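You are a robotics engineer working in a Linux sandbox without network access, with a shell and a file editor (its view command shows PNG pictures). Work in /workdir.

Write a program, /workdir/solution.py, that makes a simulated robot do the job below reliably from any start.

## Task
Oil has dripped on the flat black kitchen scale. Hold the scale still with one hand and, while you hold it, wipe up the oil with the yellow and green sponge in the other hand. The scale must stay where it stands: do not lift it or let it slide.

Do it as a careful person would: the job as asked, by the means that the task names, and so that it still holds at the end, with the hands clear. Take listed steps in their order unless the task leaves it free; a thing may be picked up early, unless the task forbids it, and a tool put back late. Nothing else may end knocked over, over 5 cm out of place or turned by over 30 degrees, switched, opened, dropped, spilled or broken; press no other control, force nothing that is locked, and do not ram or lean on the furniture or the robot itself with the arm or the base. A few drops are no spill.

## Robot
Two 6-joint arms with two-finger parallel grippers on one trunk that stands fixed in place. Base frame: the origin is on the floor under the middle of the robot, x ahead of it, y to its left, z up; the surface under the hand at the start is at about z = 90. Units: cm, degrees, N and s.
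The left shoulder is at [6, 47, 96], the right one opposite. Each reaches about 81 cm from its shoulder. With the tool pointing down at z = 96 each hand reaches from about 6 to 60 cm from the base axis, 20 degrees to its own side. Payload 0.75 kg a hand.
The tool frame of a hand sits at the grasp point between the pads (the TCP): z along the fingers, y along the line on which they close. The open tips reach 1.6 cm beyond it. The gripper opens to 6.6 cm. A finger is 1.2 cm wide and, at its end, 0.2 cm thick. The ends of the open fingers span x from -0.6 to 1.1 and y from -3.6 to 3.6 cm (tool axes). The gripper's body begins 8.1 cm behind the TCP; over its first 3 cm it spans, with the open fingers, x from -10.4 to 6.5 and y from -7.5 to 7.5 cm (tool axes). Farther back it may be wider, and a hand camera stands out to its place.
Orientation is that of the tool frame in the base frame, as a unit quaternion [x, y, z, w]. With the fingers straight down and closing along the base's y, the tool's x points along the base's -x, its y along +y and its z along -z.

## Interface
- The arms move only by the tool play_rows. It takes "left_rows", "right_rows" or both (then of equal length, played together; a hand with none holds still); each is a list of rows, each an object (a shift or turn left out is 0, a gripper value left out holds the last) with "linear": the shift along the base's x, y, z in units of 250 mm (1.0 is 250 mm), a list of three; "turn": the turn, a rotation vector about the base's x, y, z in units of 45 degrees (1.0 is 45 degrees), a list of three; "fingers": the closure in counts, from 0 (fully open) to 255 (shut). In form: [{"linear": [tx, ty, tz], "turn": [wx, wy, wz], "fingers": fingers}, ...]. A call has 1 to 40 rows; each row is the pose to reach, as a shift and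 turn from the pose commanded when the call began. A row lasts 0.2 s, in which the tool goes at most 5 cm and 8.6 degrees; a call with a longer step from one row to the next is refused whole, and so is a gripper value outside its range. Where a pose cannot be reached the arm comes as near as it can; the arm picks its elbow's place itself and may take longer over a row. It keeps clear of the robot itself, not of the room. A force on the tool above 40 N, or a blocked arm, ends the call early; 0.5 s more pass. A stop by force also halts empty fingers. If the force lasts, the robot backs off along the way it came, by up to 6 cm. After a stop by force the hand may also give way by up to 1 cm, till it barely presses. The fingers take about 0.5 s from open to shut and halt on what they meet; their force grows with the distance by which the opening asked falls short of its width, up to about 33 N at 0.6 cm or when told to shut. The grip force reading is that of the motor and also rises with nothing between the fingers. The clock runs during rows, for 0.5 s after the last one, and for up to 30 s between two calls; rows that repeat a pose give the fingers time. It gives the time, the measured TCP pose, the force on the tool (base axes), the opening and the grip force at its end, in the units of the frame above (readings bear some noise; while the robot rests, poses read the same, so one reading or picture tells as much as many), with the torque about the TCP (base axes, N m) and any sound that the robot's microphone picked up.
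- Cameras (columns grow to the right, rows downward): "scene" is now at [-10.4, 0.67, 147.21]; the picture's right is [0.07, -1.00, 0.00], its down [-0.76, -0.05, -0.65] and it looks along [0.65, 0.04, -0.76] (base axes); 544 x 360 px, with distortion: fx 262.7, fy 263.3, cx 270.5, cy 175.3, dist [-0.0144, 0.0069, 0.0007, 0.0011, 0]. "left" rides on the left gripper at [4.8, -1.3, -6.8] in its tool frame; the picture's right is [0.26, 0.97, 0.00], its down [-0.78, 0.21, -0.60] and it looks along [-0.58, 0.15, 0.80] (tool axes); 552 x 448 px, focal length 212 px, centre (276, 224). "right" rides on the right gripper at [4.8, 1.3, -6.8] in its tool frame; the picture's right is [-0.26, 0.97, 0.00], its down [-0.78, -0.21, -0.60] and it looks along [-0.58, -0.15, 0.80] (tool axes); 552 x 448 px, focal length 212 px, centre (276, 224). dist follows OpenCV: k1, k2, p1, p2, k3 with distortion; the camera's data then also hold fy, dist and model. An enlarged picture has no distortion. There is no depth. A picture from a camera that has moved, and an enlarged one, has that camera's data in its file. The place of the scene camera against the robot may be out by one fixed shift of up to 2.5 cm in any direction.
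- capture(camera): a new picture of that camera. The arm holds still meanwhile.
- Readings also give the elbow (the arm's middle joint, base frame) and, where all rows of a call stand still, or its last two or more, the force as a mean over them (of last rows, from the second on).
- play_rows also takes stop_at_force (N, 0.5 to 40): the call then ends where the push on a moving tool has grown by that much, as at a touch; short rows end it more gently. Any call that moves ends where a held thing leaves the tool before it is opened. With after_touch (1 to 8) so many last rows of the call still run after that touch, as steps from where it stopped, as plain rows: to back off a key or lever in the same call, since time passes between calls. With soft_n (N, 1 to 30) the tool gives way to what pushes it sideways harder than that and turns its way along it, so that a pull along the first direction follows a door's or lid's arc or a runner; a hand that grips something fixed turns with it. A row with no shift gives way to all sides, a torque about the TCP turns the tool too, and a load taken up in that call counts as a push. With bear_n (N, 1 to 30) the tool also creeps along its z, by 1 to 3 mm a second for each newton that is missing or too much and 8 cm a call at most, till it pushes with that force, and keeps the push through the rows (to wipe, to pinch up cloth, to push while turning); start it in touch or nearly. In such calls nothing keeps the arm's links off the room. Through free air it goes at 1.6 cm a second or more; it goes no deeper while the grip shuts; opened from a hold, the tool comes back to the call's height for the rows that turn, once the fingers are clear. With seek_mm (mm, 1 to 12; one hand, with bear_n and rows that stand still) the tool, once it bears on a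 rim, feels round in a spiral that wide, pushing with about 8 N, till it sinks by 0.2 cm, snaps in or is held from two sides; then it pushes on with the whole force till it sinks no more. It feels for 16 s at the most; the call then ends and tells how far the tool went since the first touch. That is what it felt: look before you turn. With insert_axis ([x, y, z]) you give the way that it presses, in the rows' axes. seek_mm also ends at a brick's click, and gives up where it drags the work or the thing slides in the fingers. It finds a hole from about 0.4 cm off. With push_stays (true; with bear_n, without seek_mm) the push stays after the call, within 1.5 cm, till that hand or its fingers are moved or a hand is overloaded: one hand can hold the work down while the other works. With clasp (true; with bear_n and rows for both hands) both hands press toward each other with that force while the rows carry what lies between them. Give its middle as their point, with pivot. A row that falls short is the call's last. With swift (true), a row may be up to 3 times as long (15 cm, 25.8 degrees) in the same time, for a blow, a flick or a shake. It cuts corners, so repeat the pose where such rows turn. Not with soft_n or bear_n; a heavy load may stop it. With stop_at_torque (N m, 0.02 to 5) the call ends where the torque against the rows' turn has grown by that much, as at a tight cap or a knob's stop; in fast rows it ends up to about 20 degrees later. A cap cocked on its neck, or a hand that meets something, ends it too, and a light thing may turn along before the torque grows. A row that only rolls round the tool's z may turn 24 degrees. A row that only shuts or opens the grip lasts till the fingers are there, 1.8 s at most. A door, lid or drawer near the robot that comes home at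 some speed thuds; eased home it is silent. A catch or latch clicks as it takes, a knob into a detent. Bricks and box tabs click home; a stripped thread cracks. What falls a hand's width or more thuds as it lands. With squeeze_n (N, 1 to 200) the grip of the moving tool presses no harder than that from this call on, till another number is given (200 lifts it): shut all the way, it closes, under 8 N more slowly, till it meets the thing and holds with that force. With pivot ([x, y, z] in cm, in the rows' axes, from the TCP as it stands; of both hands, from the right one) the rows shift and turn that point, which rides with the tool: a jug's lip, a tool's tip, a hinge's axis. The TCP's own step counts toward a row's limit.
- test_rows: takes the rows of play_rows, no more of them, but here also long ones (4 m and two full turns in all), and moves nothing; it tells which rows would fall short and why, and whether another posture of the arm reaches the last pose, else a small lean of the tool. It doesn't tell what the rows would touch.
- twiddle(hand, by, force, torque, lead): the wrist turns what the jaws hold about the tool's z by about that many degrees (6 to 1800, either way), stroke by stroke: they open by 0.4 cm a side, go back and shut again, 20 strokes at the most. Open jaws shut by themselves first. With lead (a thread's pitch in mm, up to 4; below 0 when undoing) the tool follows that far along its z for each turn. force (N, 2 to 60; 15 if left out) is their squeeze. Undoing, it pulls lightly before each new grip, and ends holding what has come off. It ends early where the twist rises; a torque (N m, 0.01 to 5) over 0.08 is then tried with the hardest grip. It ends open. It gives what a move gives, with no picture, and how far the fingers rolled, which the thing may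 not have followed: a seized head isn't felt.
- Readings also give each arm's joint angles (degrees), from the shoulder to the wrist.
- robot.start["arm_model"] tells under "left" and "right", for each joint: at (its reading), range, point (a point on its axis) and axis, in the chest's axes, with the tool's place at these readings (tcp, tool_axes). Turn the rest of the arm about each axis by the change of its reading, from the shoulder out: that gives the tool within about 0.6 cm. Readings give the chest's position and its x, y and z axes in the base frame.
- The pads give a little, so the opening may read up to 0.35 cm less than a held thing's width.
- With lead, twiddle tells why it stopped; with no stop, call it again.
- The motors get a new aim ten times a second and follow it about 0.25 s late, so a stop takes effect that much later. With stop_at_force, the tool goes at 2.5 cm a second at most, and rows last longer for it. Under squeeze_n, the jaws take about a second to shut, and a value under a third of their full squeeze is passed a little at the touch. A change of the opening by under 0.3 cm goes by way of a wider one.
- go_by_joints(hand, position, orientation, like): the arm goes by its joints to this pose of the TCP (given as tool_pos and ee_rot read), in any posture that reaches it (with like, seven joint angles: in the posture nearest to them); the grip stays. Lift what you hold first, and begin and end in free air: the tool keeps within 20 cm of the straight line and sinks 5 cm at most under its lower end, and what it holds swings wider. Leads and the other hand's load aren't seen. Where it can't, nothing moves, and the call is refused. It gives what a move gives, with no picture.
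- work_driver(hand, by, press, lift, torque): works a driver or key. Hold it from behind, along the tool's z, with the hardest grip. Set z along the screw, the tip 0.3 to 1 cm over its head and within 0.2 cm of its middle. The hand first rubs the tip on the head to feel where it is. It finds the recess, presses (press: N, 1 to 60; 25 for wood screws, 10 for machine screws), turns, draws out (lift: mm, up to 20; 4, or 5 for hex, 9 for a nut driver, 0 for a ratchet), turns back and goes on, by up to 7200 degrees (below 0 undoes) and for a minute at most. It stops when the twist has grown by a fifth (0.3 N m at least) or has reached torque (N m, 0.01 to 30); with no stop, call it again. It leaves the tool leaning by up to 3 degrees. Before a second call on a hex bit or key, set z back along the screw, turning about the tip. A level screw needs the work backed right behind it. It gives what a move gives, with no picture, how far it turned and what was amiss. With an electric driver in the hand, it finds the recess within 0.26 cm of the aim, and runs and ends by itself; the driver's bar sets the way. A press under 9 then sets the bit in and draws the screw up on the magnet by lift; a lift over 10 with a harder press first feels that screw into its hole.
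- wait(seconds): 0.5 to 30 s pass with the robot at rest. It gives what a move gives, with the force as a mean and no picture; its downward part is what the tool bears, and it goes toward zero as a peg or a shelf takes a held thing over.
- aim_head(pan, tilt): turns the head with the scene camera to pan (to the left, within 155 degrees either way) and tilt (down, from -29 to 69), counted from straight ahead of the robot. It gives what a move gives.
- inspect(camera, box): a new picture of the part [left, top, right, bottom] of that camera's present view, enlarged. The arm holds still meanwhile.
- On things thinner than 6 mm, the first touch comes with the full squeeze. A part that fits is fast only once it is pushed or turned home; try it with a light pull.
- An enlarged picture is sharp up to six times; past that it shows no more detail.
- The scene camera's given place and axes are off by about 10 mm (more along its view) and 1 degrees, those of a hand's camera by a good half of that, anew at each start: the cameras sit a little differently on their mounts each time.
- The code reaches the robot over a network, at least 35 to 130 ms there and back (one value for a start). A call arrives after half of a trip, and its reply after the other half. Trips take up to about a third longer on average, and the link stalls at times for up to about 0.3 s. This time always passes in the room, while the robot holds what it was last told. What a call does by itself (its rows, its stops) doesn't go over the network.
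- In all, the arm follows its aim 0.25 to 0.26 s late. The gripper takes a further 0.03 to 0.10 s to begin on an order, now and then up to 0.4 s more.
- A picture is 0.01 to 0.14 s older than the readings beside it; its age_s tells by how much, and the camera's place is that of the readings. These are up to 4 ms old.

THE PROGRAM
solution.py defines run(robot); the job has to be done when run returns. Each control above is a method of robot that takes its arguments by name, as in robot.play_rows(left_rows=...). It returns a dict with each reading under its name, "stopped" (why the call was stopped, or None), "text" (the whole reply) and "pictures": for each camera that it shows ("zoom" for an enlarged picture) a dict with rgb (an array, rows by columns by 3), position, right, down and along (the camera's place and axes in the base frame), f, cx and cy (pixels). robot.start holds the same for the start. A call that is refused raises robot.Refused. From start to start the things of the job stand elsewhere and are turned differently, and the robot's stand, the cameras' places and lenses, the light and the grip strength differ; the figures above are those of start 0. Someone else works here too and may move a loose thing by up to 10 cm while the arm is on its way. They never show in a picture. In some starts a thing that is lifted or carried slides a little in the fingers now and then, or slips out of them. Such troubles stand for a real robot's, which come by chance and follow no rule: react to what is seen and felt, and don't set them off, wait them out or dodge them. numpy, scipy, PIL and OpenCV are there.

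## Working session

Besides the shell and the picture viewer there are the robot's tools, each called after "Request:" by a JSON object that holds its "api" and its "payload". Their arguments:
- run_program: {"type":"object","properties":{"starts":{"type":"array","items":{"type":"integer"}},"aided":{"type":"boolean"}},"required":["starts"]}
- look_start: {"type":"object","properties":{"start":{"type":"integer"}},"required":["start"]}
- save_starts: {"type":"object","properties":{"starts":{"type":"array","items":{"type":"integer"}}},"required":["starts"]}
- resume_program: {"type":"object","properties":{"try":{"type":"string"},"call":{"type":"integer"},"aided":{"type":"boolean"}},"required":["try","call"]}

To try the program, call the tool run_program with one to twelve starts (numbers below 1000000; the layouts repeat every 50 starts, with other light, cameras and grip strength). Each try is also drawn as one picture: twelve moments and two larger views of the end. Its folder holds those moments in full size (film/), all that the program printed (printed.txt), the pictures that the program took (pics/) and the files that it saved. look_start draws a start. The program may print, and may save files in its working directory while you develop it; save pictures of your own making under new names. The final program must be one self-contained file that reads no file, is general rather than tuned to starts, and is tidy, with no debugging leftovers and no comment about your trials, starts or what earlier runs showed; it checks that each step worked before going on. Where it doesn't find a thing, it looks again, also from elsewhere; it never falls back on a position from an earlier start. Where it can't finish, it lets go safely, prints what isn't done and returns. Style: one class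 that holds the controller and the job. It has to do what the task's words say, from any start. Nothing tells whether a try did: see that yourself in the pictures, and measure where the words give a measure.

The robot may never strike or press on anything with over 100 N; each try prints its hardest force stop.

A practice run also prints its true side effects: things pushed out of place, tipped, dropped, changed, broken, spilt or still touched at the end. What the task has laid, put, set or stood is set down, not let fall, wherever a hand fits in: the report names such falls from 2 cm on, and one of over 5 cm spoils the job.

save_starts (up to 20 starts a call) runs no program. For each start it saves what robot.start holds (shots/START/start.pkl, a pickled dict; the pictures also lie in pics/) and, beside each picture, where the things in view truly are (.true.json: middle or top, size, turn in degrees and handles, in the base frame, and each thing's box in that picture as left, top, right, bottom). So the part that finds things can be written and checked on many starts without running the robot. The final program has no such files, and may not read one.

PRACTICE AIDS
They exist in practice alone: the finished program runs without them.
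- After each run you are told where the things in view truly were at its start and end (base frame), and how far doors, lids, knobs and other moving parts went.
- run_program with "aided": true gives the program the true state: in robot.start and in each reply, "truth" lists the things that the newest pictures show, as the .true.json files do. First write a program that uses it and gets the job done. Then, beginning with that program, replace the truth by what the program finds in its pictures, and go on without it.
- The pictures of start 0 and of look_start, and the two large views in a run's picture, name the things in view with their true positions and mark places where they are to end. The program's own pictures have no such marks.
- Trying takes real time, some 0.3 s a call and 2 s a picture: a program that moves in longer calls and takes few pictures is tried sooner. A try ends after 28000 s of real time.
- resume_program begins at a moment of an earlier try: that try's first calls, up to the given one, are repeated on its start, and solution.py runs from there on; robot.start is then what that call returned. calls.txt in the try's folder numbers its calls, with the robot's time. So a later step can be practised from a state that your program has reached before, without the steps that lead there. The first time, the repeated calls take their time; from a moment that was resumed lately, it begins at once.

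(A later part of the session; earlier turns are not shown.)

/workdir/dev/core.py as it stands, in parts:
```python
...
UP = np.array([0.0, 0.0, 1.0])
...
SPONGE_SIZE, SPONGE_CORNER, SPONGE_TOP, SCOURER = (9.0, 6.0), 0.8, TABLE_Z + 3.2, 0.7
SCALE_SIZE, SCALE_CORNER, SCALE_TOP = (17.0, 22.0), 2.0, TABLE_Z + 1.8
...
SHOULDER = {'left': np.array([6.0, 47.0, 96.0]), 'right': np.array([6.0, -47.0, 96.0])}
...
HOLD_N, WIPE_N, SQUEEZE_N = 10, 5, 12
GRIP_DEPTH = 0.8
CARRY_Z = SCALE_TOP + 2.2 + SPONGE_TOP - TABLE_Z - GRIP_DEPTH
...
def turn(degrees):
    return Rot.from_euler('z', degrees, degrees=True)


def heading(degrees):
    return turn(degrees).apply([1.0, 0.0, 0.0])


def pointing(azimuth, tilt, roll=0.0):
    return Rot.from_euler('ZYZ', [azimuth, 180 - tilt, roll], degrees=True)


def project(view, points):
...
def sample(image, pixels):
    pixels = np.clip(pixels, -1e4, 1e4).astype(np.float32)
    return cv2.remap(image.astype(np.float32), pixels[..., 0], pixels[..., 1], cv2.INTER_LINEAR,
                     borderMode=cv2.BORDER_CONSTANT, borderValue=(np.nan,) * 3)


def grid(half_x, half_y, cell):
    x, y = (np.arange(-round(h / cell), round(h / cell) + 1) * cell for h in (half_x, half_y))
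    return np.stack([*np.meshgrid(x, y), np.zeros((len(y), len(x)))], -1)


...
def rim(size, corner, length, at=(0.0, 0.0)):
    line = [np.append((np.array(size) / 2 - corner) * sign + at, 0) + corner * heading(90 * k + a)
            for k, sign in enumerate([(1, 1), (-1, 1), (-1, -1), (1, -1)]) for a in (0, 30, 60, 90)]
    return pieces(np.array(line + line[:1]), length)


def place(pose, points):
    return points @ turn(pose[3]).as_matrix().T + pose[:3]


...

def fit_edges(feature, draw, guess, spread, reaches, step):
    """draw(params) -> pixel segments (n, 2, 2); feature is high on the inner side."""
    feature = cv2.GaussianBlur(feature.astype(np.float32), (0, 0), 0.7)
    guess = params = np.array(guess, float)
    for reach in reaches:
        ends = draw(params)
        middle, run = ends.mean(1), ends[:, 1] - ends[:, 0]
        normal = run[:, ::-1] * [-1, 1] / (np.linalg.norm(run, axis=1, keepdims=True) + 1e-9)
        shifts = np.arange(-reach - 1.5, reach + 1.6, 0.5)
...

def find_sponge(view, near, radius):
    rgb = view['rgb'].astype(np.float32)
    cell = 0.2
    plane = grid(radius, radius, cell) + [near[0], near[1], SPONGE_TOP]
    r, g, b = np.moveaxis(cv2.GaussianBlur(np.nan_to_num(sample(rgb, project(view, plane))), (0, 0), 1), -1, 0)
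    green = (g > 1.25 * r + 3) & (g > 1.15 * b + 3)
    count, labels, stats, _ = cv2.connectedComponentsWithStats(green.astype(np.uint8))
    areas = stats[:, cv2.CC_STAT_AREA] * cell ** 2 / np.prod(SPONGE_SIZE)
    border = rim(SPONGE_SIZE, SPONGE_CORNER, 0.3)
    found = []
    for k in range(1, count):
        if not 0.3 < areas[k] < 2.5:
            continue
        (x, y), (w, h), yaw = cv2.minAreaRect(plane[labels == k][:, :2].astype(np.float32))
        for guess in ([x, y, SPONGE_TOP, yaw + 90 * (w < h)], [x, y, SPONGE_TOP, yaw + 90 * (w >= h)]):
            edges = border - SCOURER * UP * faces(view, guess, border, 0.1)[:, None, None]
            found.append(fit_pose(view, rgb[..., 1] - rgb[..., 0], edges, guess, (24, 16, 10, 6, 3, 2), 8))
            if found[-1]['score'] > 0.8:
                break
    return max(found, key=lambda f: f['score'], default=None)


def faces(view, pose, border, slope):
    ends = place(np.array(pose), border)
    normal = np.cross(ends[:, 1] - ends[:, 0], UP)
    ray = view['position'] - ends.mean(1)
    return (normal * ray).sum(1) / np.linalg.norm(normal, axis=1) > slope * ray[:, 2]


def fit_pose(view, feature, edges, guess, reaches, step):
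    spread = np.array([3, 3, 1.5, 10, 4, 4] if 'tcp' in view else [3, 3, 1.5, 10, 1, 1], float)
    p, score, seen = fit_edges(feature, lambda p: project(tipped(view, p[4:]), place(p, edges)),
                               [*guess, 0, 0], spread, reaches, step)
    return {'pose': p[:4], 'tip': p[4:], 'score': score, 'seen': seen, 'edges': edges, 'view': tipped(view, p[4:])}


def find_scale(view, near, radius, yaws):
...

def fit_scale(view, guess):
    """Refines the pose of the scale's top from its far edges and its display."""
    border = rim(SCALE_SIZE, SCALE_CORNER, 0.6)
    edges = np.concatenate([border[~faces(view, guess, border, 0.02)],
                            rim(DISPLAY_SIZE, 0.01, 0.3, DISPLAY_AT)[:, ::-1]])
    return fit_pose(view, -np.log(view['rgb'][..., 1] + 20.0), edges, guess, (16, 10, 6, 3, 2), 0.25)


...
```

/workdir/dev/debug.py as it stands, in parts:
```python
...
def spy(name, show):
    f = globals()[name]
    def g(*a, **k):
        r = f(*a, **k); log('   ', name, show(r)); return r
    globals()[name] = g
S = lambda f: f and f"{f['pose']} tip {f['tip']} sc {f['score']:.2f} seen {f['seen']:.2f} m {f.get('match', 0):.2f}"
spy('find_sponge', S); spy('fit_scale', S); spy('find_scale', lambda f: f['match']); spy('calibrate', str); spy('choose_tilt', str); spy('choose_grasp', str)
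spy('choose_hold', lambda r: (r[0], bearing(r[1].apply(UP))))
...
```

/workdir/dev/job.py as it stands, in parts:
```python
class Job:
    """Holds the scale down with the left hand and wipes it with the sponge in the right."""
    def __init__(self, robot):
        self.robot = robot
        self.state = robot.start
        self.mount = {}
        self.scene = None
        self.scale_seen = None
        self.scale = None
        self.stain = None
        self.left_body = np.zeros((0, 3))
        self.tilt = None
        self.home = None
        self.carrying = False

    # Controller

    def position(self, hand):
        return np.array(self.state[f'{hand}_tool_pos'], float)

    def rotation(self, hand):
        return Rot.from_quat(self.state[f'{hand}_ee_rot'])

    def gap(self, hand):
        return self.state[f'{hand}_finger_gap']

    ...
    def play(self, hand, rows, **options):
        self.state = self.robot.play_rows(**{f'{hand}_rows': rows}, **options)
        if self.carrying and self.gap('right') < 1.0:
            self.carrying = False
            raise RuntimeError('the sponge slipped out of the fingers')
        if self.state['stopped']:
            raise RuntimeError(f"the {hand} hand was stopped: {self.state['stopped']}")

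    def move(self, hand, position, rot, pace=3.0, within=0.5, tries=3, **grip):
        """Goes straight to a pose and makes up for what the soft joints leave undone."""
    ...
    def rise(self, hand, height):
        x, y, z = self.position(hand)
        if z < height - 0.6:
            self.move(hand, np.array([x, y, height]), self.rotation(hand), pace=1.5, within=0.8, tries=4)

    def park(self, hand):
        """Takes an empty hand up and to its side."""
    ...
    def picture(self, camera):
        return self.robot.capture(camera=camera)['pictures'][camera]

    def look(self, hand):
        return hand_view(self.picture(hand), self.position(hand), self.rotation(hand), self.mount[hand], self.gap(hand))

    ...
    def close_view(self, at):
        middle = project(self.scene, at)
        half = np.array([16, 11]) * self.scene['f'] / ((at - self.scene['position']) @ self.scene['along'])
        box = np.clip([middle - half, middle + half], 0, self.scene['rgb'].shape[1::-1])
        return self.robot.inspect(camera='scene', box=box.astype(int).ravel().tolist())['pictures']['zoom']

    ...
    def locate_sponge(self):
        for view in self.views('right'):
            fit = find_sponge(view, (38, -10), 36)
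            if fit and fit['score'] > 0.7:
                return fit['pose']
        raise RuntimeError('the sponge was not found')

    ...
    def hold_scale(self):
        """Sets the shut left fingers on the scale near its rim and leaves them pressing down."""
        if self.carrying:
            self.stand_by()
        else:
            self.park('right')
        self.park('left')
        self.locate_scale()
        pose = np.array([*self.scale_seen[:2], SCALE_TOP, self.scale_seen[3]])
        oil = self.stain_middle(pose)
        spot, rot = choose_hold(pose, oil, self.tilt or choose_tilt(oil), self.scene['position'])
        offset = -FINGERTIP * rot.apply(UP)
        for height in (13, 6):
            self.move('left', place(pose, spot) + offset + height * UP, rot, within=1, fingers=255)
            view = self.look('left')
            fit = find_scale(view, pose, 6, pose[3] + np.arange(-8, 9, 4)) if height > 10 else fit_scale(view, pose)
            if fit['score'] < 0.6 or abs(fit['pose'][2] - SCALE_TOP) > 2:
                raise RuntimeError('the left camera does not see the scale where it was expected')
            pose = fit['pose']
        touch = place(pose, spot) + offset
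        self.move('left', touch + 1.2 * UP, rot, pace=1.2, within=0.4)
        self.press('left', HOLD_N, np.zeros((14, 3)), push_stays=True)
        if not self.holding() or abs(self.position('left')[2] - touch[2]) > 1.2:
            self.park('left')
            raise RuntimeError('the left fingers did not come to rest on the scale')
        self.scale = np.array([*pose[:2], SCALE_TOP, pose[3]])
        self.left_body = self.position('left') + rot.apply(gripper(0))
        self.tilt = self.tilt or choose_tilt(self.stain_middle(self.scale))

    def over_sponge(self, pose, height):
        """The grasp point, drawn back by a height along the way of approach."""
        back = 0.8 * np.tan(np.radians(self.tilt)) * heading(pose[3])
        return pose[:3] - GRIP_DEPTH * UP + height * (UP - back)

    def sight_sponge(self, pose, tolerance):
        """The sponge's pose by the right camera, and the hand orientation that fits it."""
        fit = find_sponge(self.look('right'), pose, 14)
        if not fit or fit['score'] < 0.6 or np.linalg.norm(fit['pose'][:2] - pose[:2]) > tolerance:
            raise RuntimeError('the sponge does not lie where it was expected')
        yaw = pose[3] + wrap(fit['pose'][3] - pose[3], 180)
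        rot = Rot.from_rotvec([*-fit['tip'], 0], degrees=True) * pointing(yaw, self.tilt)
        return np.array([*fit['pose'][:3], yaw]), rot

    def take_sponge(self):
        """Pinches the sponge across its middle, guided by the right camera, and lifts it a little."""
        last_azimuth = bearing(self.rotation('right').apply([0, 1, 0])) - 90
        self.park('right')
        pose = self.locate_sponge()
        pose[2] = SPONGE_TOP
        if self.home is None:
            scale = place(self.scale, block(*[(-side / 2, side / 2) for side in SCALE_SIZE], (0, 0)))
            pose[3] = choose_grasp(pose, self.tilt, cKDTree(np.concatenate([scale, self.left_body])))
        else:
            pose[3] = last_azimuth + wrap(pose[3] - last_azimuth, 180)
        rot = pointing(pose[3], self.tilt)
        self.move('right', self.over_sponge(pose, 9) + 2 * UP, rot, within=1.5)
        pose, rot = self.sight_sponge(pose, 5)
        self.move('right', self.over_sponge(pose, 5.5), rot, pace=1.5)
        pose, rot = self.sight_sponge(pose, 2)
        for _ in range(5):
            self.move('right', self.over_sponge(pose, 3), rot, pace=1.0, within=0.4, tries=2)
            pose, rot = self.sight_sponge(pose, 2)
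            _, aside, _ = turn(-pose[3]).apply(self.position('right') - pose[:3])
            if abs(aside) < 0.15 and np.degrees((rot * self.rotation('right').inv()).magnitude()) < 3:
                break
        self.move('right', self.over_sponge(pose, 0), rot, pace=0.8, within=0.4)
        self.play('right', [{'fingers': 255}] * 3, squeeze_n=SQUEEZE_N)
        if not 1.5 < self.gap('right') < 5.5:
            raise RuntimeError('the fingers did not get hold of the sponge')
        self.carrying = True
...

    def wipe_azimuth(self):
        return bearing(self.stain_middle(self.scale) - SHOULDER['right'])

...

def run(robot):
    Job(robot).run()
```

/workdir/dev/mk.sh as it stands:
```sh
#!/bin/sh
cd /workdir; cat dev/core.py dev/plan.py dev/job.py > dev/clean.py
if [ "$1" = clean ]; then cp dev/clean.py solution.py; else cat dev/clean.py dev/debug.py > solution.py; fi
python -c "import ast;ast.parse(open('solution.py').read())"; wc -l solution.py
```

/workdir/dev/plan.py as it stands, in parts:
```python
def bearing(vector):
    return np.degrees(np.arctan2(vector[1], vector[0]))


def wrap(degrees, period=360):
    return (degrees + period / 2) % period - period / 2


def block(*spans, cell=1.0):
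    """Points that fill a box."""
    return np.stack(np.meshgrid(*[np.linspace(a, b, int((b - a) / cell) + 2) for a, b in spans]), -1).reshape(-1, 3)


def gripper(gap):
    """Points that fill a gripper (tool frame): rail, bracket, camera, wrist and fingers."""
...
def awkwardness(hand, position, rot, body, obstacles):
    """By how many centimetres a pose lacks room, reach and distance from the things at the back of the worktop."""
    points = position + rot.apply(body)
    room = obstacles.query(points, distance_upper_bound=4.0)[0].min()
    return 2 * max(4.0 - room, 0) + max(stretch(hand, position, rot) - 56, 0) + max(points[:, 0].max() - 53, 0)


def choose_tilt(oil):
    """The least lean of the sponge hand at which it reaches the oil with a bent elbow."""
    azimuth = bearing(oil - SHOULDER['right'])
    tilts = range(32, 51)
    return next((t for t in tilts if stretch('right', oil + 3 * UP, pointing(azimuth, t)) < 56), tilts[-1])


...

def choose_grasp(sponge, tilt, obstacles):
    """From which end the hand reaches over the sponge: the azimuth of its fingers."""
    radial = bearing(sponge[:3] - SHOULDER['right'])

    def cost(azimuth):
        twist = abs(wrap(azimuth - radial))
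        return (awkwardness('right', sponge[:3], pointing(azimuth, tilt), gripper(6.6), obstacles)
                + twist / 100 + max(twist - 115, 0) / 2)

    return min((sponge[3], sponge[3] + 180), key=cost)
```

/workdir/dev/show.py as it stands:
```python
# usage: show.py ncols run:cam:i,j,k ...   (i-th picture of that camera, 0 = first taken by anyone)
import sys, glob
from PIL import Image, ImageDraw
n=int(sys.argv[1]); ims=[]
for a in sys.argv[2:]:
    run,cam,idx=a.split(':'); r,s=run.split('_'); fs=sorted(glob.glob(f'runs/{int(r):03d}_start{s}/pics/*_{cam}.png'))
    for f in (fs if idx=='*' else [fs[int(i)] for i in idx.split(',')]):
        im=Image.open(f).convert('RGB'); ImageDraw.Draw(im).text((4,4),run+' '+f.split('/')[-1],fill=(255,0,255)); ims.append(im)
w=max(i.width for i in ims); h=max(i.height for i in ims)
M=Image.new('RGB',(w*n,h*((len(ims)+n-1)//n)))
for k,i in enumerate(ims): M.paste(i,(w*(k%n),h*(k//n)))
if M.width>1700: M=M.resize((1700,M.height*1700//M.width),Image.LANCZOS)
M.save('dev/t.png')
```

View /workdir/dev/t.png

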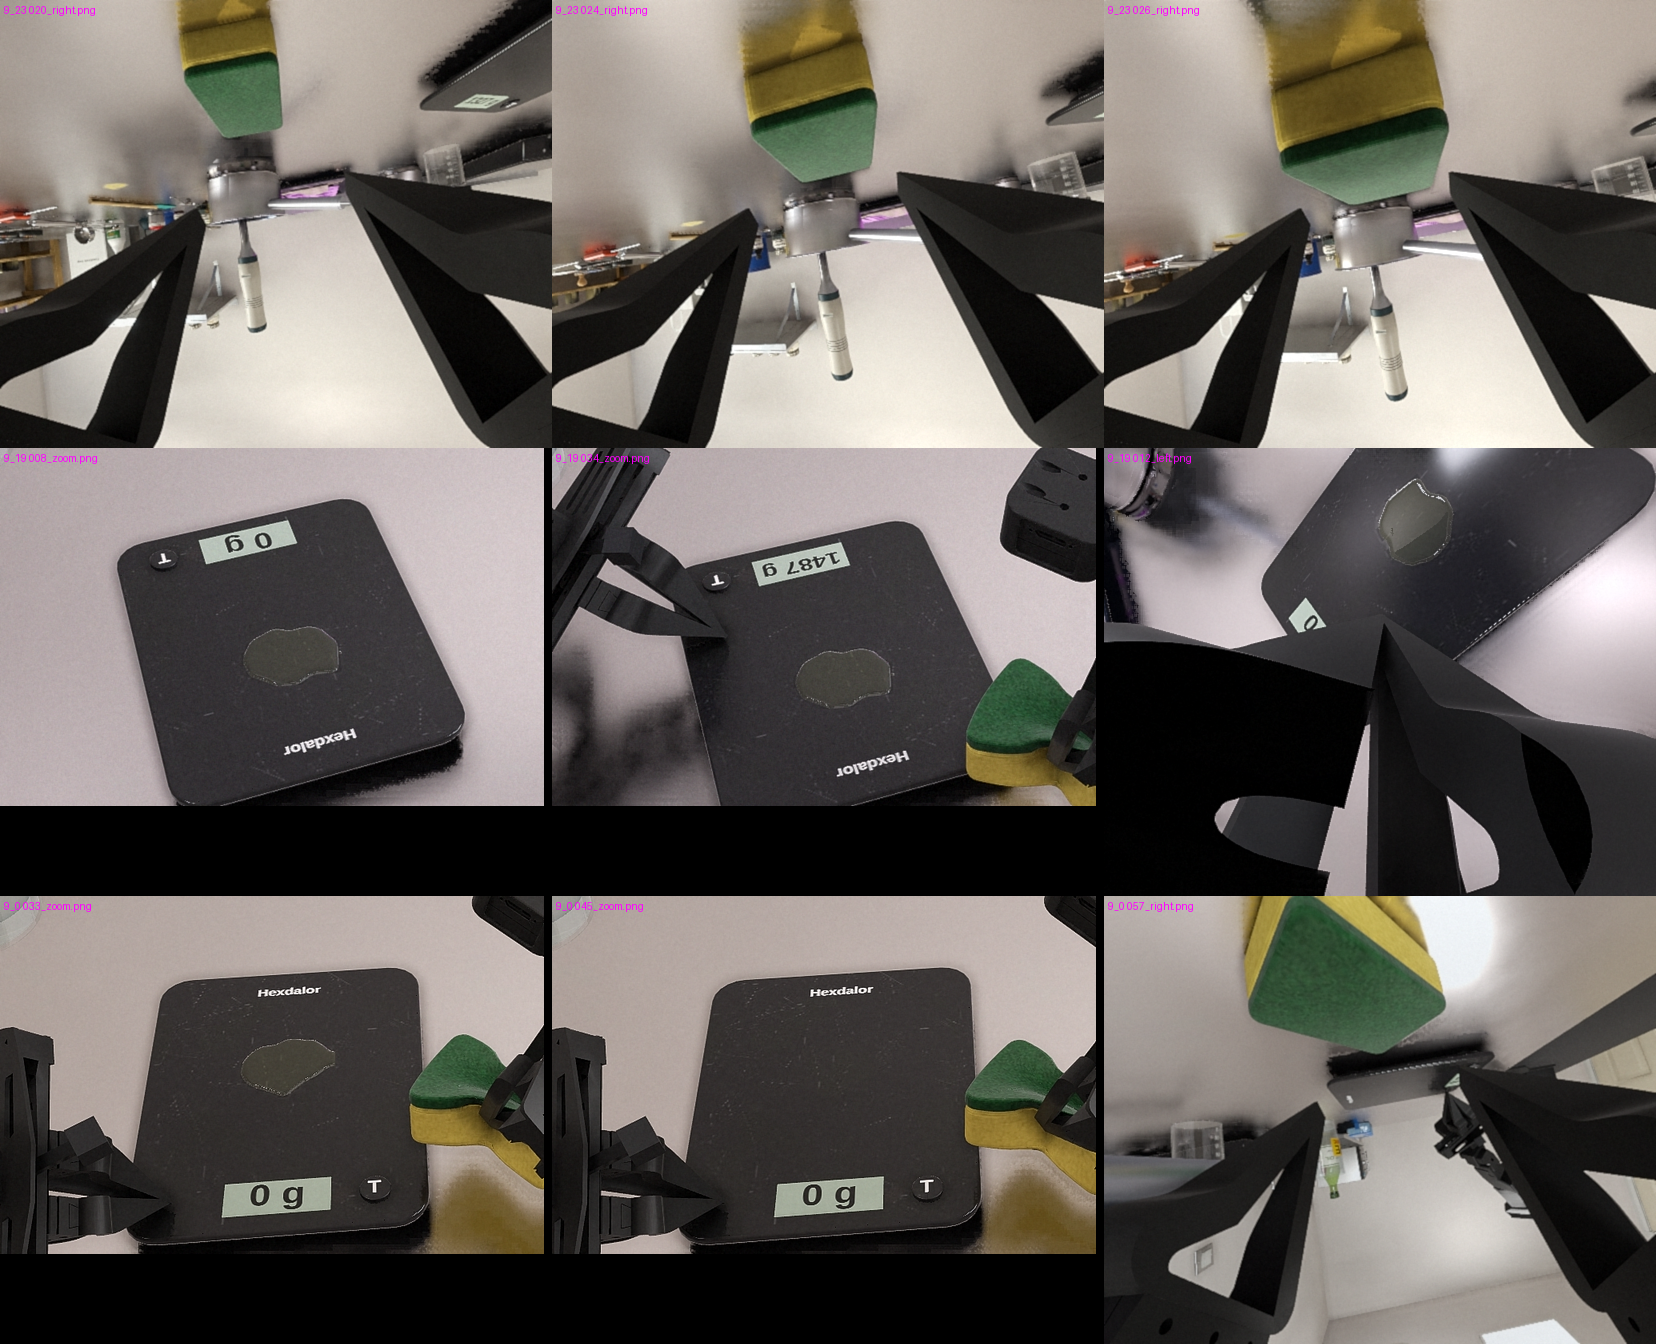

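```bash
cd /workdir; python - <<'E'
s=open('dev/core.py').read()
a=s.index("def find_sponge"); b=s.index("def faces")
s=s[:a]+'''def find_sponge(view, near, radius):
    """The best fit among the green patches of about a sponge's size, or None."""
    cell = 0.2
    plane = grid(radius, radius, cell) + [near[0], near[1], SPONGE_TOP]
    flat = np.nan_to_num(sample(view['rgb'], project(view, plane)))
    r, g, b = np.moveaxis(cv2.GaussianBlur(flat, (0, 0), 1), -1, 0)
    green = (g > 1.25 * r + 3) & (g > 1.15 * b + 3)
    count, labels, stats, _ = cv2.connectedComponentsWithStats(green.astype(np.uint8))
    areas = stats[:, cv2.CC_STAT_AREA] * cell ** 2 / np.prod(SPONGE_SIZE)
    found = []
    for k in range(1, count):
        if 0.3 < areas[k] < 3:
            (x, y), (w, h), yaw = cv2.minAreaRect(plane[labels == k][:, :2].astype(np.float32))
            for across in (w < h, w >= h):
                found.append(fit_sponge(view, [x, y, SPONGE_TOP, yaw + 90 * across]))
                if found[-1]['score'] > 0.8:
                    break
    return max(found, key=lambda fit: fit['score'], default=None)


def fit_sponge(view, guess, tip=(0, 0)):
    """Refines the pose of the sponge's top from the outline of its green layer."""
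    border = rim(SPONGE_SIZE, SPONGE_CORNER, 0.3)
    edges = border - SCOURER * UP * faces(view, guess, border, 0.1)[:, None, None]
    green = view['rgb'][..., 1].astype(np.float32) - view['rgb'][..., 0]
    return fit_pose(view, green, edges, [*guess, *tip], (24, 16, 10, 6, 3, 2), 8)


'''+s[b:]
s=s.replace("[3, 3, 1.5, 10, 1, 1], float)","[3, 3, 1.5, 10, 0.01, 0.01], float)").replace("[*guess, 0, 0], spread, reaches, step)","guess, spread, reaches, step)")
s=s.replace("def fit_scale(view, guess):","def fit_scale(view, guess, tip=(0, 0)):").replace("edges, guess, (16, 10, 6, 3, 2), 0.25)","edges, [*guess, *tip], (16, 10, 6, 3, 2), 0.25)")
s=s.replace("'seen': seen, 'edges': edges, ","'seen': seen, ")
open('dev/core.py','w').write(s)

p=open('dev/plan.py').read()
a=p.index("def choose_grasp")
p=p[:a]+'''def choose_grasp(sponge, tilt, obstacles, liked=None):
    """From which end the hand reaches over the sponge: the azimuth of its fingers."""
    radial = bearing(sponge[:3] - SHOULDER['right'])

    def cost(azimuth):
        twist = abs(wrap(azimuth - radial))
        flipped = liked is not None and abs(wrap(azimuth - liked)) > 90
        return (awkwardness('right', sponge[:3], pointing(azimuth, tilt), gripper(6.6), obstacles)
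                + twist / 100 + max(twist - 115, 0) / 2 + 3 * flipped)

    return min((sponge[3], sponge[3] + 180), key=cost)
'''
p=p.replace("pointing(azimuth, t)) < 56)","pointing(azimuth, t)) < 56.5)")
open('dev/plan.py','w').write(p)

j=open('dev/job.py').read()
j=j.replace("np.array([16, 11])","np.array([20, 13.3])")
j=j.replace('''        for height in (13, 6):
            self.move('left', place(pose, spot) + offset + height * UP, rot, within=1, fingers=255)
            view = self.look('left')
            fit = find_scale(view, pose, 6, pose[3] + np.arange(-8, 9, 4)) if height > 10 else fit_scale(view, pose)
            if fit['score'] < 0.6 or abs(fit['pose'][2] - SCALE_TOP) > 2:
                raise RuntimeError('the left camera does not see the scale where it was expected')
            pose = fit['pose']
''','''        fit = None
        for height in (13, 6):
            self.move('left', place(pose, spot) + offset + height * UP, rot, within=1)
            view = self.look('left')
            fit = fit_scale(view, pose, fit['tip']) if fit else find_scale(view, pose, 6, pose[3] + np.arange(-8, 9, 4))
            if fit['score'] < 0.6 or abs(fit['pose'][2] - SCALE_TOP) > 2:
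                raise RuntimeError('the left camera does not see the scale where it was expected')
            pose = fit['pose']
        self.play('left', [{'fingers': 255}] * 3)
''')
a=j.index("    def over_sponge"); b=j.index("    def wipe_azimuth")
j=j[:a]+'''    def over_sponge(self, pose, height):
        """A point over the grasp point; higher up it is drawn back, so that the camera keeps the sponge in view."""
        back = 0.9 * np.tan(np.radians(self.tilt)) * max(height - 2.5, 0)
        return pose[:3] + (height - GRIP_DEPTH) * UP - back * heading(pose[3])

    def sight_sponge(self, pose, tolerance, tip=None):
        """The sponge's pose by the right camera and the tip of the hand; with a known tip, from close by."""
        view = self.look('right')
        fit = find_sponge(view, pose, 14) if tip is None else fit_sponge(view, pose, tip)
        if not fit or fit['score'] < 0.6 or np.linalg.norm(fit['pose'][:2] - pose[:2]) > tolerance:
            raise RuntimeError('the sponge does not lie where it was expected')
        return np.array([*fit['pose'][:3], pose[3] + wrap(fit['pose'][3] - pose[3], 180)]), fit['tip']

    def facing(self, pose, tip):
        return Rot.from_rotvec([*-tip, 0], degrees=True) * pointing(pose[3], self.tilt)

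    def take_sponge(self):
        """Pinches the sponge across its middle, guided by the right camera, and lifts it a little."""
        self.park('right')
        pose = self.locate_sponge()
        scale = place(self.scale, block(*[(-side / 2, side / 2) for side in SCALE_SIZE], (0, 0)))
        pose[2:] = SPONGE_TOP, choose_grasp(pose, self.tilt, cKDTree(np.concatenate([scale, self.left_body])), self.held_azimuth)
        self.move('right', self.over_sponge(pose, 11), pointing(pose[3], self.tilt), within=1.5)
        pose, tip = self.sight_sponge(pose, 5)
        self.move('right', self.over_sponge(pose, 6), self.facing(pose, tip), pace=1.5)
        pose, tip = self.sight_sponge(pose, 2, tip)
        for _ in range(5):
            self.move('right', self.over_sponge(pose, 3), self.facing(pose, tip), pace=1.0, within=0.4, tries=2)
            pose, tip = self.sight_sponge(pose, 2, tip)
            _, aside, _ = turn(-pose[3]).apply(self.position('right') - pose[:3])
            askew = np.degrees((self.facing(pose, tip) * self.rotation('right').inv()).magnitude())
            if abs(aside) < 0.15 and askew < 3:
                break
        self.move('right', self.over_sponge(pose, 0), self.facing(pose, tip), pace=0.8, within=0.4)
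        self.peek(pose[:3]) #DBG
        self.play('right', [{'fingers': 255}] * 3, squeeze_n=SQUEEZE_N)
        if not 1.5 < self.gap('right') < 5.5:
            raise RuntimeError('the fingers did not get hold of the sponge')
        self.carrying = True
        if self.home is None:
            self.home = pose, self.facing(pose, tip)
        self.rise('right', CARRY_Z)
        self.peek(pose[:3]) #DBG

'''+j[b:]
j=j.replace("""        if self.carrying and self.gap('right') < 1.0:
            self.carrying = False
            raise RuntimeError('the sponge slipped out of the fingers')
""","""        if self.carrying:
            self.held_azimuth = bearing(self.rotation('right').apply([0, 1, 0])) - 90
            if self.gap('right') < 1.0:
                self.carrying = False
                raise RuntimeError('the sponge slipped out of the fingers')
""")
j=j.replace("        self.carrying = False\n\n    # Controller","        self.carrying = False\n        self.held_azimuth = None\n\n    # Controller")
j=j.replace("""        self.carrying = False
        self.play('right', [{'fingers': 0}] * 4)
        self.move('right', self.over_sponge(pose, 7), rot, pace=1.2, within=2)
""","""        self.peek(pose[:3]) #DBG
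        self.carrying = False
        self.play('right', [{'fingers': 0}] * 4)
        self.peek(pose[:3]) #DBG
        self.rise('right', z + 4.5)
        self.peek(pose[:3]) #DBG
        self.move('right', self.over_sponge(pose, 9), rot, pace=2, within=2)
""")
open('dev/job.py','w').write(j)
d=open('dev/debug.py').read()
d=d.replace("spy('find_sponge', S);","spy('fit_sponge', S);")
d=d.replace("def run(robot):","""def peek(self, at):
    self.picture('right'); m = project(self.scene, at)
    self.robot.inspect(camera='scene', box=[int(m[0] - 50), int(m[1] - 36), int(m[0] + 50), int(m[1] + 30)])
Job.peek = peek
def run(robot):""")
open('dev/debug.py','w').write(d)
open('dev/mk.sh','w').write('''#!/bin/sh
cd /workdir; cat dev/core.py dev/plan.py dev/job.py > dev/all.py; grep -v '#DBG' dev/all.py > dev/clean.py
case "$1" in clean) cp dev/clean.py solution.py;; peek) cat dev/all.py dev/debug.py > solution.py;; *) cat dev/clean.py dev/debug.py > solution.py;; esac
python -c "import ast;ast.parse(open('solution.py').read())"; wc -l solution.py
''')
E
dev/mk.sh peek
```

```text
679 solution.py
```

Request:
{"api": "run_program", "payload": {"starts": [0,23,19], "aided": true}}

```text
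start 0: the program ran to its end; ended at 88 s after 64 calls; force stops 0; side effects: none; picture: runs/010_start0/film.png
truly, at the start (base frame, cm): sponge middle [47.0, -7.9, 91.6]; kitchen scale middle [43.0, 10.0, 90.9], turned -90.0 degrees; kitchen scale tare button middle [34.4, 4.5, 91.9], slid to -0.0 (shut 0.0, open 0.2); probe thermometer middle [58.0, -87.1, 90.9], turned -90.0 degrees; spatula with a wooden handle middle [73.5, -68.5, 90.6], turned -178.0 degrees
truly, at the end (base frame, cm): sponge middle [46.9, -8.0, 91.6]; kitchen scale middle [43.1, 9.9, 90.9], turned -90.0 degrees; kitchen scale tare button middle [34.5, 4.4, 91.9], slid to -0.0 (shut 0.0, open 0.2); splash goggles middle [56.6, 54.1, 91.9], turned -87.0 degrees; jug of lye solution middle [64.0, 35.0, 97.2], turned 110.0 degrees; cordless stick blender middle [67.5, -33.5, 108.5], turned -90.0 degrees
truly, parts that move: kitchen scale tare button slides from 0 (shut) to 2 (open) mm: -0 at the start, -0 to -0 on the way, -0 at the end
Done: wiping up the oil.
Done: putting the sponge back.
Done: taking the hands away.

start 23: the program ran to its end; ended at 146 s after 125 calls; force stops 0; side effects: sponge tipped; picture: runs/010_start23/film.png
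truly, at the start (base frame, cm): sponge middle [42.4, -19.8, 91.6]; kitchen scale middle [49.1, 10.5, 90.9], turned 60.0 degrees; kitchen scale tare button middle [59.3, 11.0, 91.9], slid to -0.0 (shut 0.0, open 0.2); probe thermometer middle [63.0, -87.1, 90.9], turned -90.0 degrees
truly, at the end (base frame, cm): sponge middle [42.9, -21.1, 93.3]; kitchen scale middle [49.2, 10.5, 90.9], turned 60.0 degrees; splash goggles middle [61.6, 54.1, 91.9], turned -87.0 degrees; kitchen scale tare button middle [59.4, 10.9, 91.9], slid to -0.0 (shut 0.0, open 0.2); jug of lye solution middle [69.0, 35.0, 97.2], turned 110.0 degrees; cordless stick blender middle [72.5, -33.5, 108.5], turned -90.0 degrees
truly, parts that move: kitchen scale tare button slides from 0 (shut) to 2 (open) mm: -0 at the start, -0 to -0 on the way, -0 at the end
Done: wiping up the oil.
Setback: the sponge does not lie where it was expected.
Setback: the sponge was not found.
Setback: the sponge was not found.
Setback: the sponge was not found.
Setback: the sponge was not found.
Setback: the sponge was not found.
Not done: putting the sponge back.
Done: taking the hands away.

start 19: the program ran to its end; ended at 128 s after 111 calls; force stops 0; side effects: sponge tipped; picture: runs/010_start19/film.png
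truly, at the start (base frame, cm): sponge middle [27.7, -19.4, 91.6]; kitchen scale middle [41.9, 4.0, 90.9], turned 104.0 degrees; kitchen scale tare button middle [48.9, 11.4, 91.9], slid to -0.0 (shut 0.0, open 0.2); cordless stick blender middle [67.5, -38.5, 108.5], turned -90.0 degrees; jug of lye solution middle [64.0, 30.0, 97.2], turned 110.0 degrees
truly, at the end (base frame, cm): sponge middle [27.6, -19.1, 93.3]; kitchen scale middle [42.0, 3.9, 90.9], turned 104.0 degrees; kitchen scale tare button middle [49.0, 11.3, 91.9], slid to -0.0 (shut 0.0, open 0.2); splash goggles middle [56.6, 49.1, 91.9], turned -87.0 degrees; cordless stick blender middle [67.5, -38.5, 108.5], turned -90.0 degrees; jug of lye solution middle [64.0, 30.0, 97.2], turned 110.0 degrees; blender's run key middle [67.5, -38.5, 126.5], slid to -0.0 (shut 0.0, open 0.2); saucepan of soap batter middle [68.5, -31.5, 96.3], turned -90.0 degrees
truly, parts that move: kitchen scale tare button slides from 0 (shut) to 2 (open) mm: -0 at the start, -0 to -0 on the way, -0 at the end; blender's run key slides from 0 (shut) to 2 (open) mm: -0 at the start, -0 to -0 on the way, -0 at the end
Done: wiping up the oil.
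Setback: the sponge does not lie where it was expected.
Setback: the sponge was not found.
Setback: the sponge was not found.
Setback: the sponge was not found.
Setback: the sponge was not found.
Setback: the sponge was not found.
Not done: putting the sponge back.
Done: taking the hands away.
```

```bash
cd /workdir; for s in 23 19; do grep -v "^    true" runs/010_start$s/log.txt | grep -v "capture\|inspect" | cut -c1-150 | sed -n '14,62p'; echo; done; ls runs/010_start19/pics/*zoom.png runs/010_start23/pics/*zoom.png | wc -l; python dev/show.py 4 10_19:zoom:1,2,3,4,5,6,7 10_19:scene:3 10_23:zoom:1,2,3,4,5,6,7 10_23:scene:3
```

```text
    find_scale 0.7043542935762667
10 12.3 move<hold_scale l [43.53 20.94 98.7 ] st 39.3 F [2.4, 0.3, 6.3] gap 6.59 0.1 -  
    fit_scale [49.37 10.1  92.14 60.92] tip [-1.72 -3.7 ] sc 0.96 seen 0.67 m 0.00
12 14.0 hold_scale l [43.51 20.91 98.57] st 39.3 F [-1.1, 2.4, 4.3] gap 0.0 23.8 -  
13 15.6 move<hold_scale l [43.93 20.7  94.79] st 38.1 F [2.0, -0.3, 6.5] gap 0.0 23.2 -  
14 18.9 press<hold_scale l [44.14 20.57 92.91] st 37.3 F [-0.5, 1.9, 12.6] gap 0.0 23.0 H  
    choose_tilt 50
15 aim_head views<locate_sponge<take_sponge 
    fit_sponge [ 42.51 -18.84  95.54 171.59] tip [ 0. -0.] sc 1.00 seen 1.00 m 0.00
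    choose_grasp 351.5920800303241
17 22.5 move<take_sponge r [ 33.14 -17.98 103.35] st 39.2 F [-4.9, -13.2, -2.7] gap 6.59 0.1 H  
    fit_sponge [ 41.78 -21.22  93.51 164.97] tip [-2.97 -2.45] sc 1.00 seen 1.00 m 0.00
19 24.4 move<take_sponge r [ 38.04 -19.78  99.2 ] st 38.9 F [-1.1, 2.7, 7.0] gap 6.59 0.0 H  
20 25.3 move<take_sponge r [ 38.28 -20.25  98.61] st 38.6 F [-1.1, 1.3, 4.5] gap 6.59 0.0 H  
    fit_sponge [ 42.18 -21.    93.3  344.54] tip [-3.05 -1.69] sc 0.99 seen 1.00 m 0.00
22 27.2 move<take_sponge r [ 41.56 -21.05  95.4 ] st 38.6 F [-4.7, -3.9, 4.4] gap 6.59 0.1 H  
    fit_sponge [ 42.42 -20.88  93.16 344.32] tip [-3.34 -0.84] sc 0.96 seen 0.89 m 0.00
24 28.3 move<take_sponge r [ 41.99 -20.93  95.25] st 38.6 F [-5.2, -7.0, 2.2] gap 6.59 0.0 H  
    fit_sponge [ 42.44 -20.86  93.15 344.3 ] tip [-3.31 -0.77] sc 0.95 seen 0.95 m 0.00
26 29.4 move<take_sponge r [ 41.93 -20.71  95.18] st 38.6 F [-5.3, -5.7, 1.0] gap 6.59 0.2 H  
    fit_sponge [ 42.43 -20.84  93.15 344.4 ] tip [-3.42 -0.73] sc 0.97 seen 1.00 m 0.00
28 31.1 move<take_sponge r [ 42.66 -20.54  93.12] st 38.2 F [-0.5, 2.1, 8.2] gap 6.59 0.1 H  
29 32.3 move<take_sponge r [ 42.47 -20.9   92.49] st 37.9 F [0.1, 0.6, 10.3] gap 6.59 0.1 H  
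32 35.2 take_sponge r [ 42.44 -21.    92.22] st 37.8 F [0.0, -1.0, 7.8] gap 3.82 7.9 H  
33 36.8 move<rise<take_sponge r [ 42.1  -21.03  94.28] st 38.9 F [-0.5, -1.7, -8.7] gap 2.81 7.5 H  
34 38.4 move<rise<take_sponge r [ 42.36 -20.93  96.37] st 39.0 F [1.9, 1.1, -7.9] gap 2.3 9.6 H  
37 41.5 move<stand_by r [38.29 -1.86 97.61] st 42.8 F [-10.7, -11.2, -0.1] gap 2.27 10.2 H  
38 42.5 move<stand_by r [38.67 -1.59 97.03] st 42.7 F [2.8, -0.3, 7.1] gap 2.27 10.2 H  
    fit_scale [49.54 11.93 93.72 60.45] tip [-0. -0.] sc 0.77 seen 1.00 m 0.00
    find_oil [(17.51, array([0.03, 2.16]), array([5.2, 4.7]))]
40 44.8 move<wipe_round r [47.4   7.5  95.81] st 54.6 F [-16.8, -19.7, -1.3] gap 2.27 9.9 H  
41 45.8 move<wipe_round r [47.77  7.61 95.37] st 54.7 F [-15.7, -18.5, 2.0] gap 2.27 9.7 H  
42 48.0 press<wipe_round r [48.01  7.77 95.08] st 54.8 F [1.2, 2.1, 11.6] gap 2.3 10.2 H  
43 53.0 press<wipe_round r [47.83  8.27 94.38] st 54.6 F [9.4, 15.9, 11.0] gap 2.2 10.6 H  
44 54.2 move<rise<stand_by r [47.71  7.98 94.58] st 54.8 F [-2.2, -0.6, 0.2] gap 2.2 9.9 H  
45 55.9 move<rise<stand_by r [47.87  8.04 95.41] st 55.2 F [-1.0, -0.4, -1.1] gap 2.12 10.3 H  
46 56.9 move<rise<stand_by r [48.02  8.19 95.68] st 55.1 F [9.1, 12.8, 0.4] gap 2.12 10.2 H  
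47 59.1 move<stand_by r [38.55 -1.82 96.72] st 42.6 F [12.5, 15.2, -1.7] gap 2.12 9.8 H  
    fit_scale [49.52 11.91 93.75 60.41] tip [-0. -0.] sc 0.77 seen 1.00 m 0.00
    find_oil [(0.74, array([1.09, 4.17]), array([1.5, 0.7]))]
49 61.4 move<wipe_round r [46.56  8.55 97.79] st 55.0 F [-15.8, -20.1, -3.2] gap 2.12 10.4 H  
50 62.4 move<wipe_round r [46.97  8.74 96.5 ] st 55.4 F [-16.2, -22.4, -2.9] gap 2.12 9.5 H  
51 63.6 move<wipe_round r [47.09  8.9  95.83] st 55.2 F [3.3, 4.3, 7.1] gap 2.12 9.8 H  
52 64.5 move<wipe_round r [46.85  8.84 95.28] st 55.1 F [-0.1, 2.1, 6.7] gap 2.12 10.6 H  
53 66.7 press<wipe_round r [46.87  8.79 95.13] st 55.0 F [2.8, 5.1, 9.8] gap 2.12 9.6 H  
54 71.3 press<wipe_round r [46.22  9.7  94.63] st 55.0 F [9.2, 19.9, 10.2] gap 2.05 10.5 H  
55 72.5 move<rise<stand_by r [46.46  9.12 94.8 ] st 55.1 F [-2.9, 0.1, 2.4] gap 2.05 10.6 H  
56 73.6 move<rise<stand_by r [46.43  9.23 95.26] st 55.3 F [5.5, 7.0, 1.5] gap 2.05 10.1 H  
57 74.6 move<rise<stand_by r [46.4   9.56 95.88] st 55.5 F [-6.3, -9.6, -4.7] gap 2.05 10.6 H  

    find_scale 0.7174675878516268
10 10.7 move<hold_scale l [43.48 11.71 99.5 ] st 47.5 F [1.6, -1.1, 5.6] gap 6.6 0.1 -  
    fit_scale [ 41.75   4.07  91.61 101.62] tip [-1.95  0.42] sc 0.81 seen 0.64 m 0.00
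12 12.4 hold_scale l [43.49 11.75 99.42] st 47.5 F [1.6, -0.8, 5.9] gap 0.0 25.9 -  
13 14.1 move<hold_scale l [43.32 11.95 94.22] st 45.5 F [2.5, -1.9, 5.3] gap 0.0 25.6 -  
14 17.5 press<hold_scale l [43.44 11.82 92.88] st 45.1 F [-0.6, 3.3, 13.0] gap 0.0 26.2 H  
    choose_tilt 32
15 aim_head views<locate_sponge<take_sponge 
    fit_sponge [ 24.6  -19.22  97.85 135.68] tip [-0. -0.] sc 1.00 seen 1.00 m 0.00
    choose_grasp 135.6828468852536
17 23.8 move<take_sponge r [ 27.56 -22.97 103.71] st 41.8 F [-11.4, -7.6, -5.0] gap 6.6 0.1 H  
    fit_sponge [ 27.83 -19.65  94.65 133.41] tip [ 0.66 -1.84] sc 0.99 seen 1.00 m 0.00
19 25.6 move<take_sponge r [ 29.29 -20.87  99.89] st 41.8 F [-2.8, -2.9, 2.8] gap 6.6 0.0 H  
    fit_sponge [ 28.06 -19.57  94.42 133.43] tip [ 0.5  -2.39] sc 1.00 seen 1.00 m 0.00
21 27.3 move<take_sponge r [ 28.47 -19.63  96.79] st 40.3 F [1.3, 0.1, 6.4] gap 6.6 0.0 H  
    fit_sponge [ 27.96 -19.6   94.19 132.78] tip [-0.44 -2.37] sc 0.96 seen 0.90 m 0.00
23 28.3 move<take_sponge r [ 27.98 -19.66  96.05] st 39.6 F [5.2, 3.9, 4.0] gap 6.6 0.0 H  
24 29.3 move<take_sponge r [ 28.09 -19.87  95.92] st 39.4 F [10.4, 7.0, 1.0] gap 6.6 0.0 H  
    fit_sponge [ 28.01 -19.63  94.16 132.9 ] tip [-0.46 -2.53] sc 0.94 seen 0.88 m 0.00
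26 30.9 move<take_sponge r [ 28.19 -19.8   94.39] st 38.3 F [2.4, 0.3, 7.5] gap 6.6 0.0 H  
27 32.1 move<take_sponge r [ 27.94 -19.65  93.38] st 38.2 F [-2.9, -4.4, 5.5] gap 6.6 0.1 H  
30 36.6 take_sponge r [ 27.79 -19.65  93.14] st 38.2 F [-1.1, 0.1, 3.6] gap 2.17 9.3 H  
31 37.9 move<rise<take_sponge r [ 27.69 -19.86  94.91] st 39.2 F [1.0, 2.3, -9.2] gap 2.08 9.7 H  
32 39.1 move<rise<take_sponge r [ 28.01 -19.61  96.47] st 39.7 F [2.2, 0.2, -9.9] gap 2.08 9.3 H  
35 42.3 move<stand_by r [30.74 -9.93 97.38] st 38.8 F [-6.4, -11.9, -1.8] gap 2.08 9.7 H  
    fit_scale [ 39.82   4.09  95.06 104.02] tip [ 0. -0.] sc 0.71 seen 1.00 m 0.00
    find_oil [(19.56, array([-0.13,  2.18]), array([5.5, 4.5]))]
37 44.6 move<wipe_round r [39.62 -0.12 96.36] st 50.3 F [-10.8, -14.8, -2.4] gap 2.08 9.5 H  
38 45.8 move<wipe_round r [40.1  -0.01 95.28] st 50.0 F [0.8, 1.7, 6.4] gap 2.08 9.5 H  
39 47.9 press<wipe_round r [40.23  0.07 94.01] st 49.5 F [-1.0, 0.1, 9.1] gap 2.08 10.0 H  
40 52.5 press<wipe_round r [39.2   1.33 93.46] st 49.5 F [0.0, 12.8, 8.1] gap 2.11 11.6 H  
41 53.6 move<rise<stand_by r [39.71  0.21 93.97] st 50.1 F [-3.0, -1.6, -3.6] gap 2.08 10.2 H  
42 54.9 move<rise<stand_by r [39.7   0.72 94.85] st 50.3 F [2.0, 1.8, -7.5] gap 2.08 10.3 H  
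43 56.0 move<rise<stand_by r [39.32  1.53 96.62] st 50.6 F [4.6, 5.8, -6.2] gap 2.08 9.6 H  
44 58.4 move<stand_by r [30.87 -9.49 98.13] st 38.9 F [10.6, 13.5, 0.5] gap 2.08 10.5 H  
45 59.3 move<stand_by r [30.6  -9.88 97.16] st 38.1 F [2.7, 3.5, -1.4] gap 2.08 9.1 H  
    fit_scale [ 39.84   4.07  95.07 103.94] tip [ 0. -0.] sc 0.71 seen 1.00 m 0.00
    find_oil []
>> Done: wiping up the oil.
47 60.4 move<stand_by<return_sponge r [30.6  -9.96 96.89] st 38.1 F [-6.6, -6.5, -0.1] gap 2.08 10.2 H  
48 63.5 move<return_sponge r [ 27.92 -19.78  96.39] st 39.4 F [-11.5, -5.6, -1.9] gap 2.08 9.8 H  
49 64.9 move<return_sponge r [ 28.35 -19.67  94.42] st 38.9 F [1.3, -0.9, 6.0] gap 2.08 9.6 H  
50 66.7 press<return_sponge r [ 28.35 -19.64  93.93] st 38.7 F [0.9, -0.7, 5.8] gap 2.08 9.6 H  
53 68.5 return_sponge r [ 28.28 -19.63  93.91] st 38.7 F [1.4, 1.5, 5.1] gap 6.6 0.1 H  
56 70.0 move<rise<return_sponge r [ 28.17 -19.63  96.38] st 40.1 F [1.4, 1.1, -9.8] gap 6.6 0.0 H  
57 71.0 move<rise<return_sponge r [ 28.28 -19.55  97.9 ] st 40.5 F [1.5, 0.8, -8.8] gap 6.6 0.0 H  
60 72.5 move<return_sponge r [ 30.5  -22.26 102.21] st 43.0 F [1.3, 2.4, -8.0] gap 6.6 0.1 H  
>> Setback: the sponge does not lie where it was expected.
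62 77.5 move<park<take_sponge r [ 28.23 -39.87 111.14] st 42.6 F [-5.3, -0.7, -8.3] gap 6.6 0.0 H  

17
```

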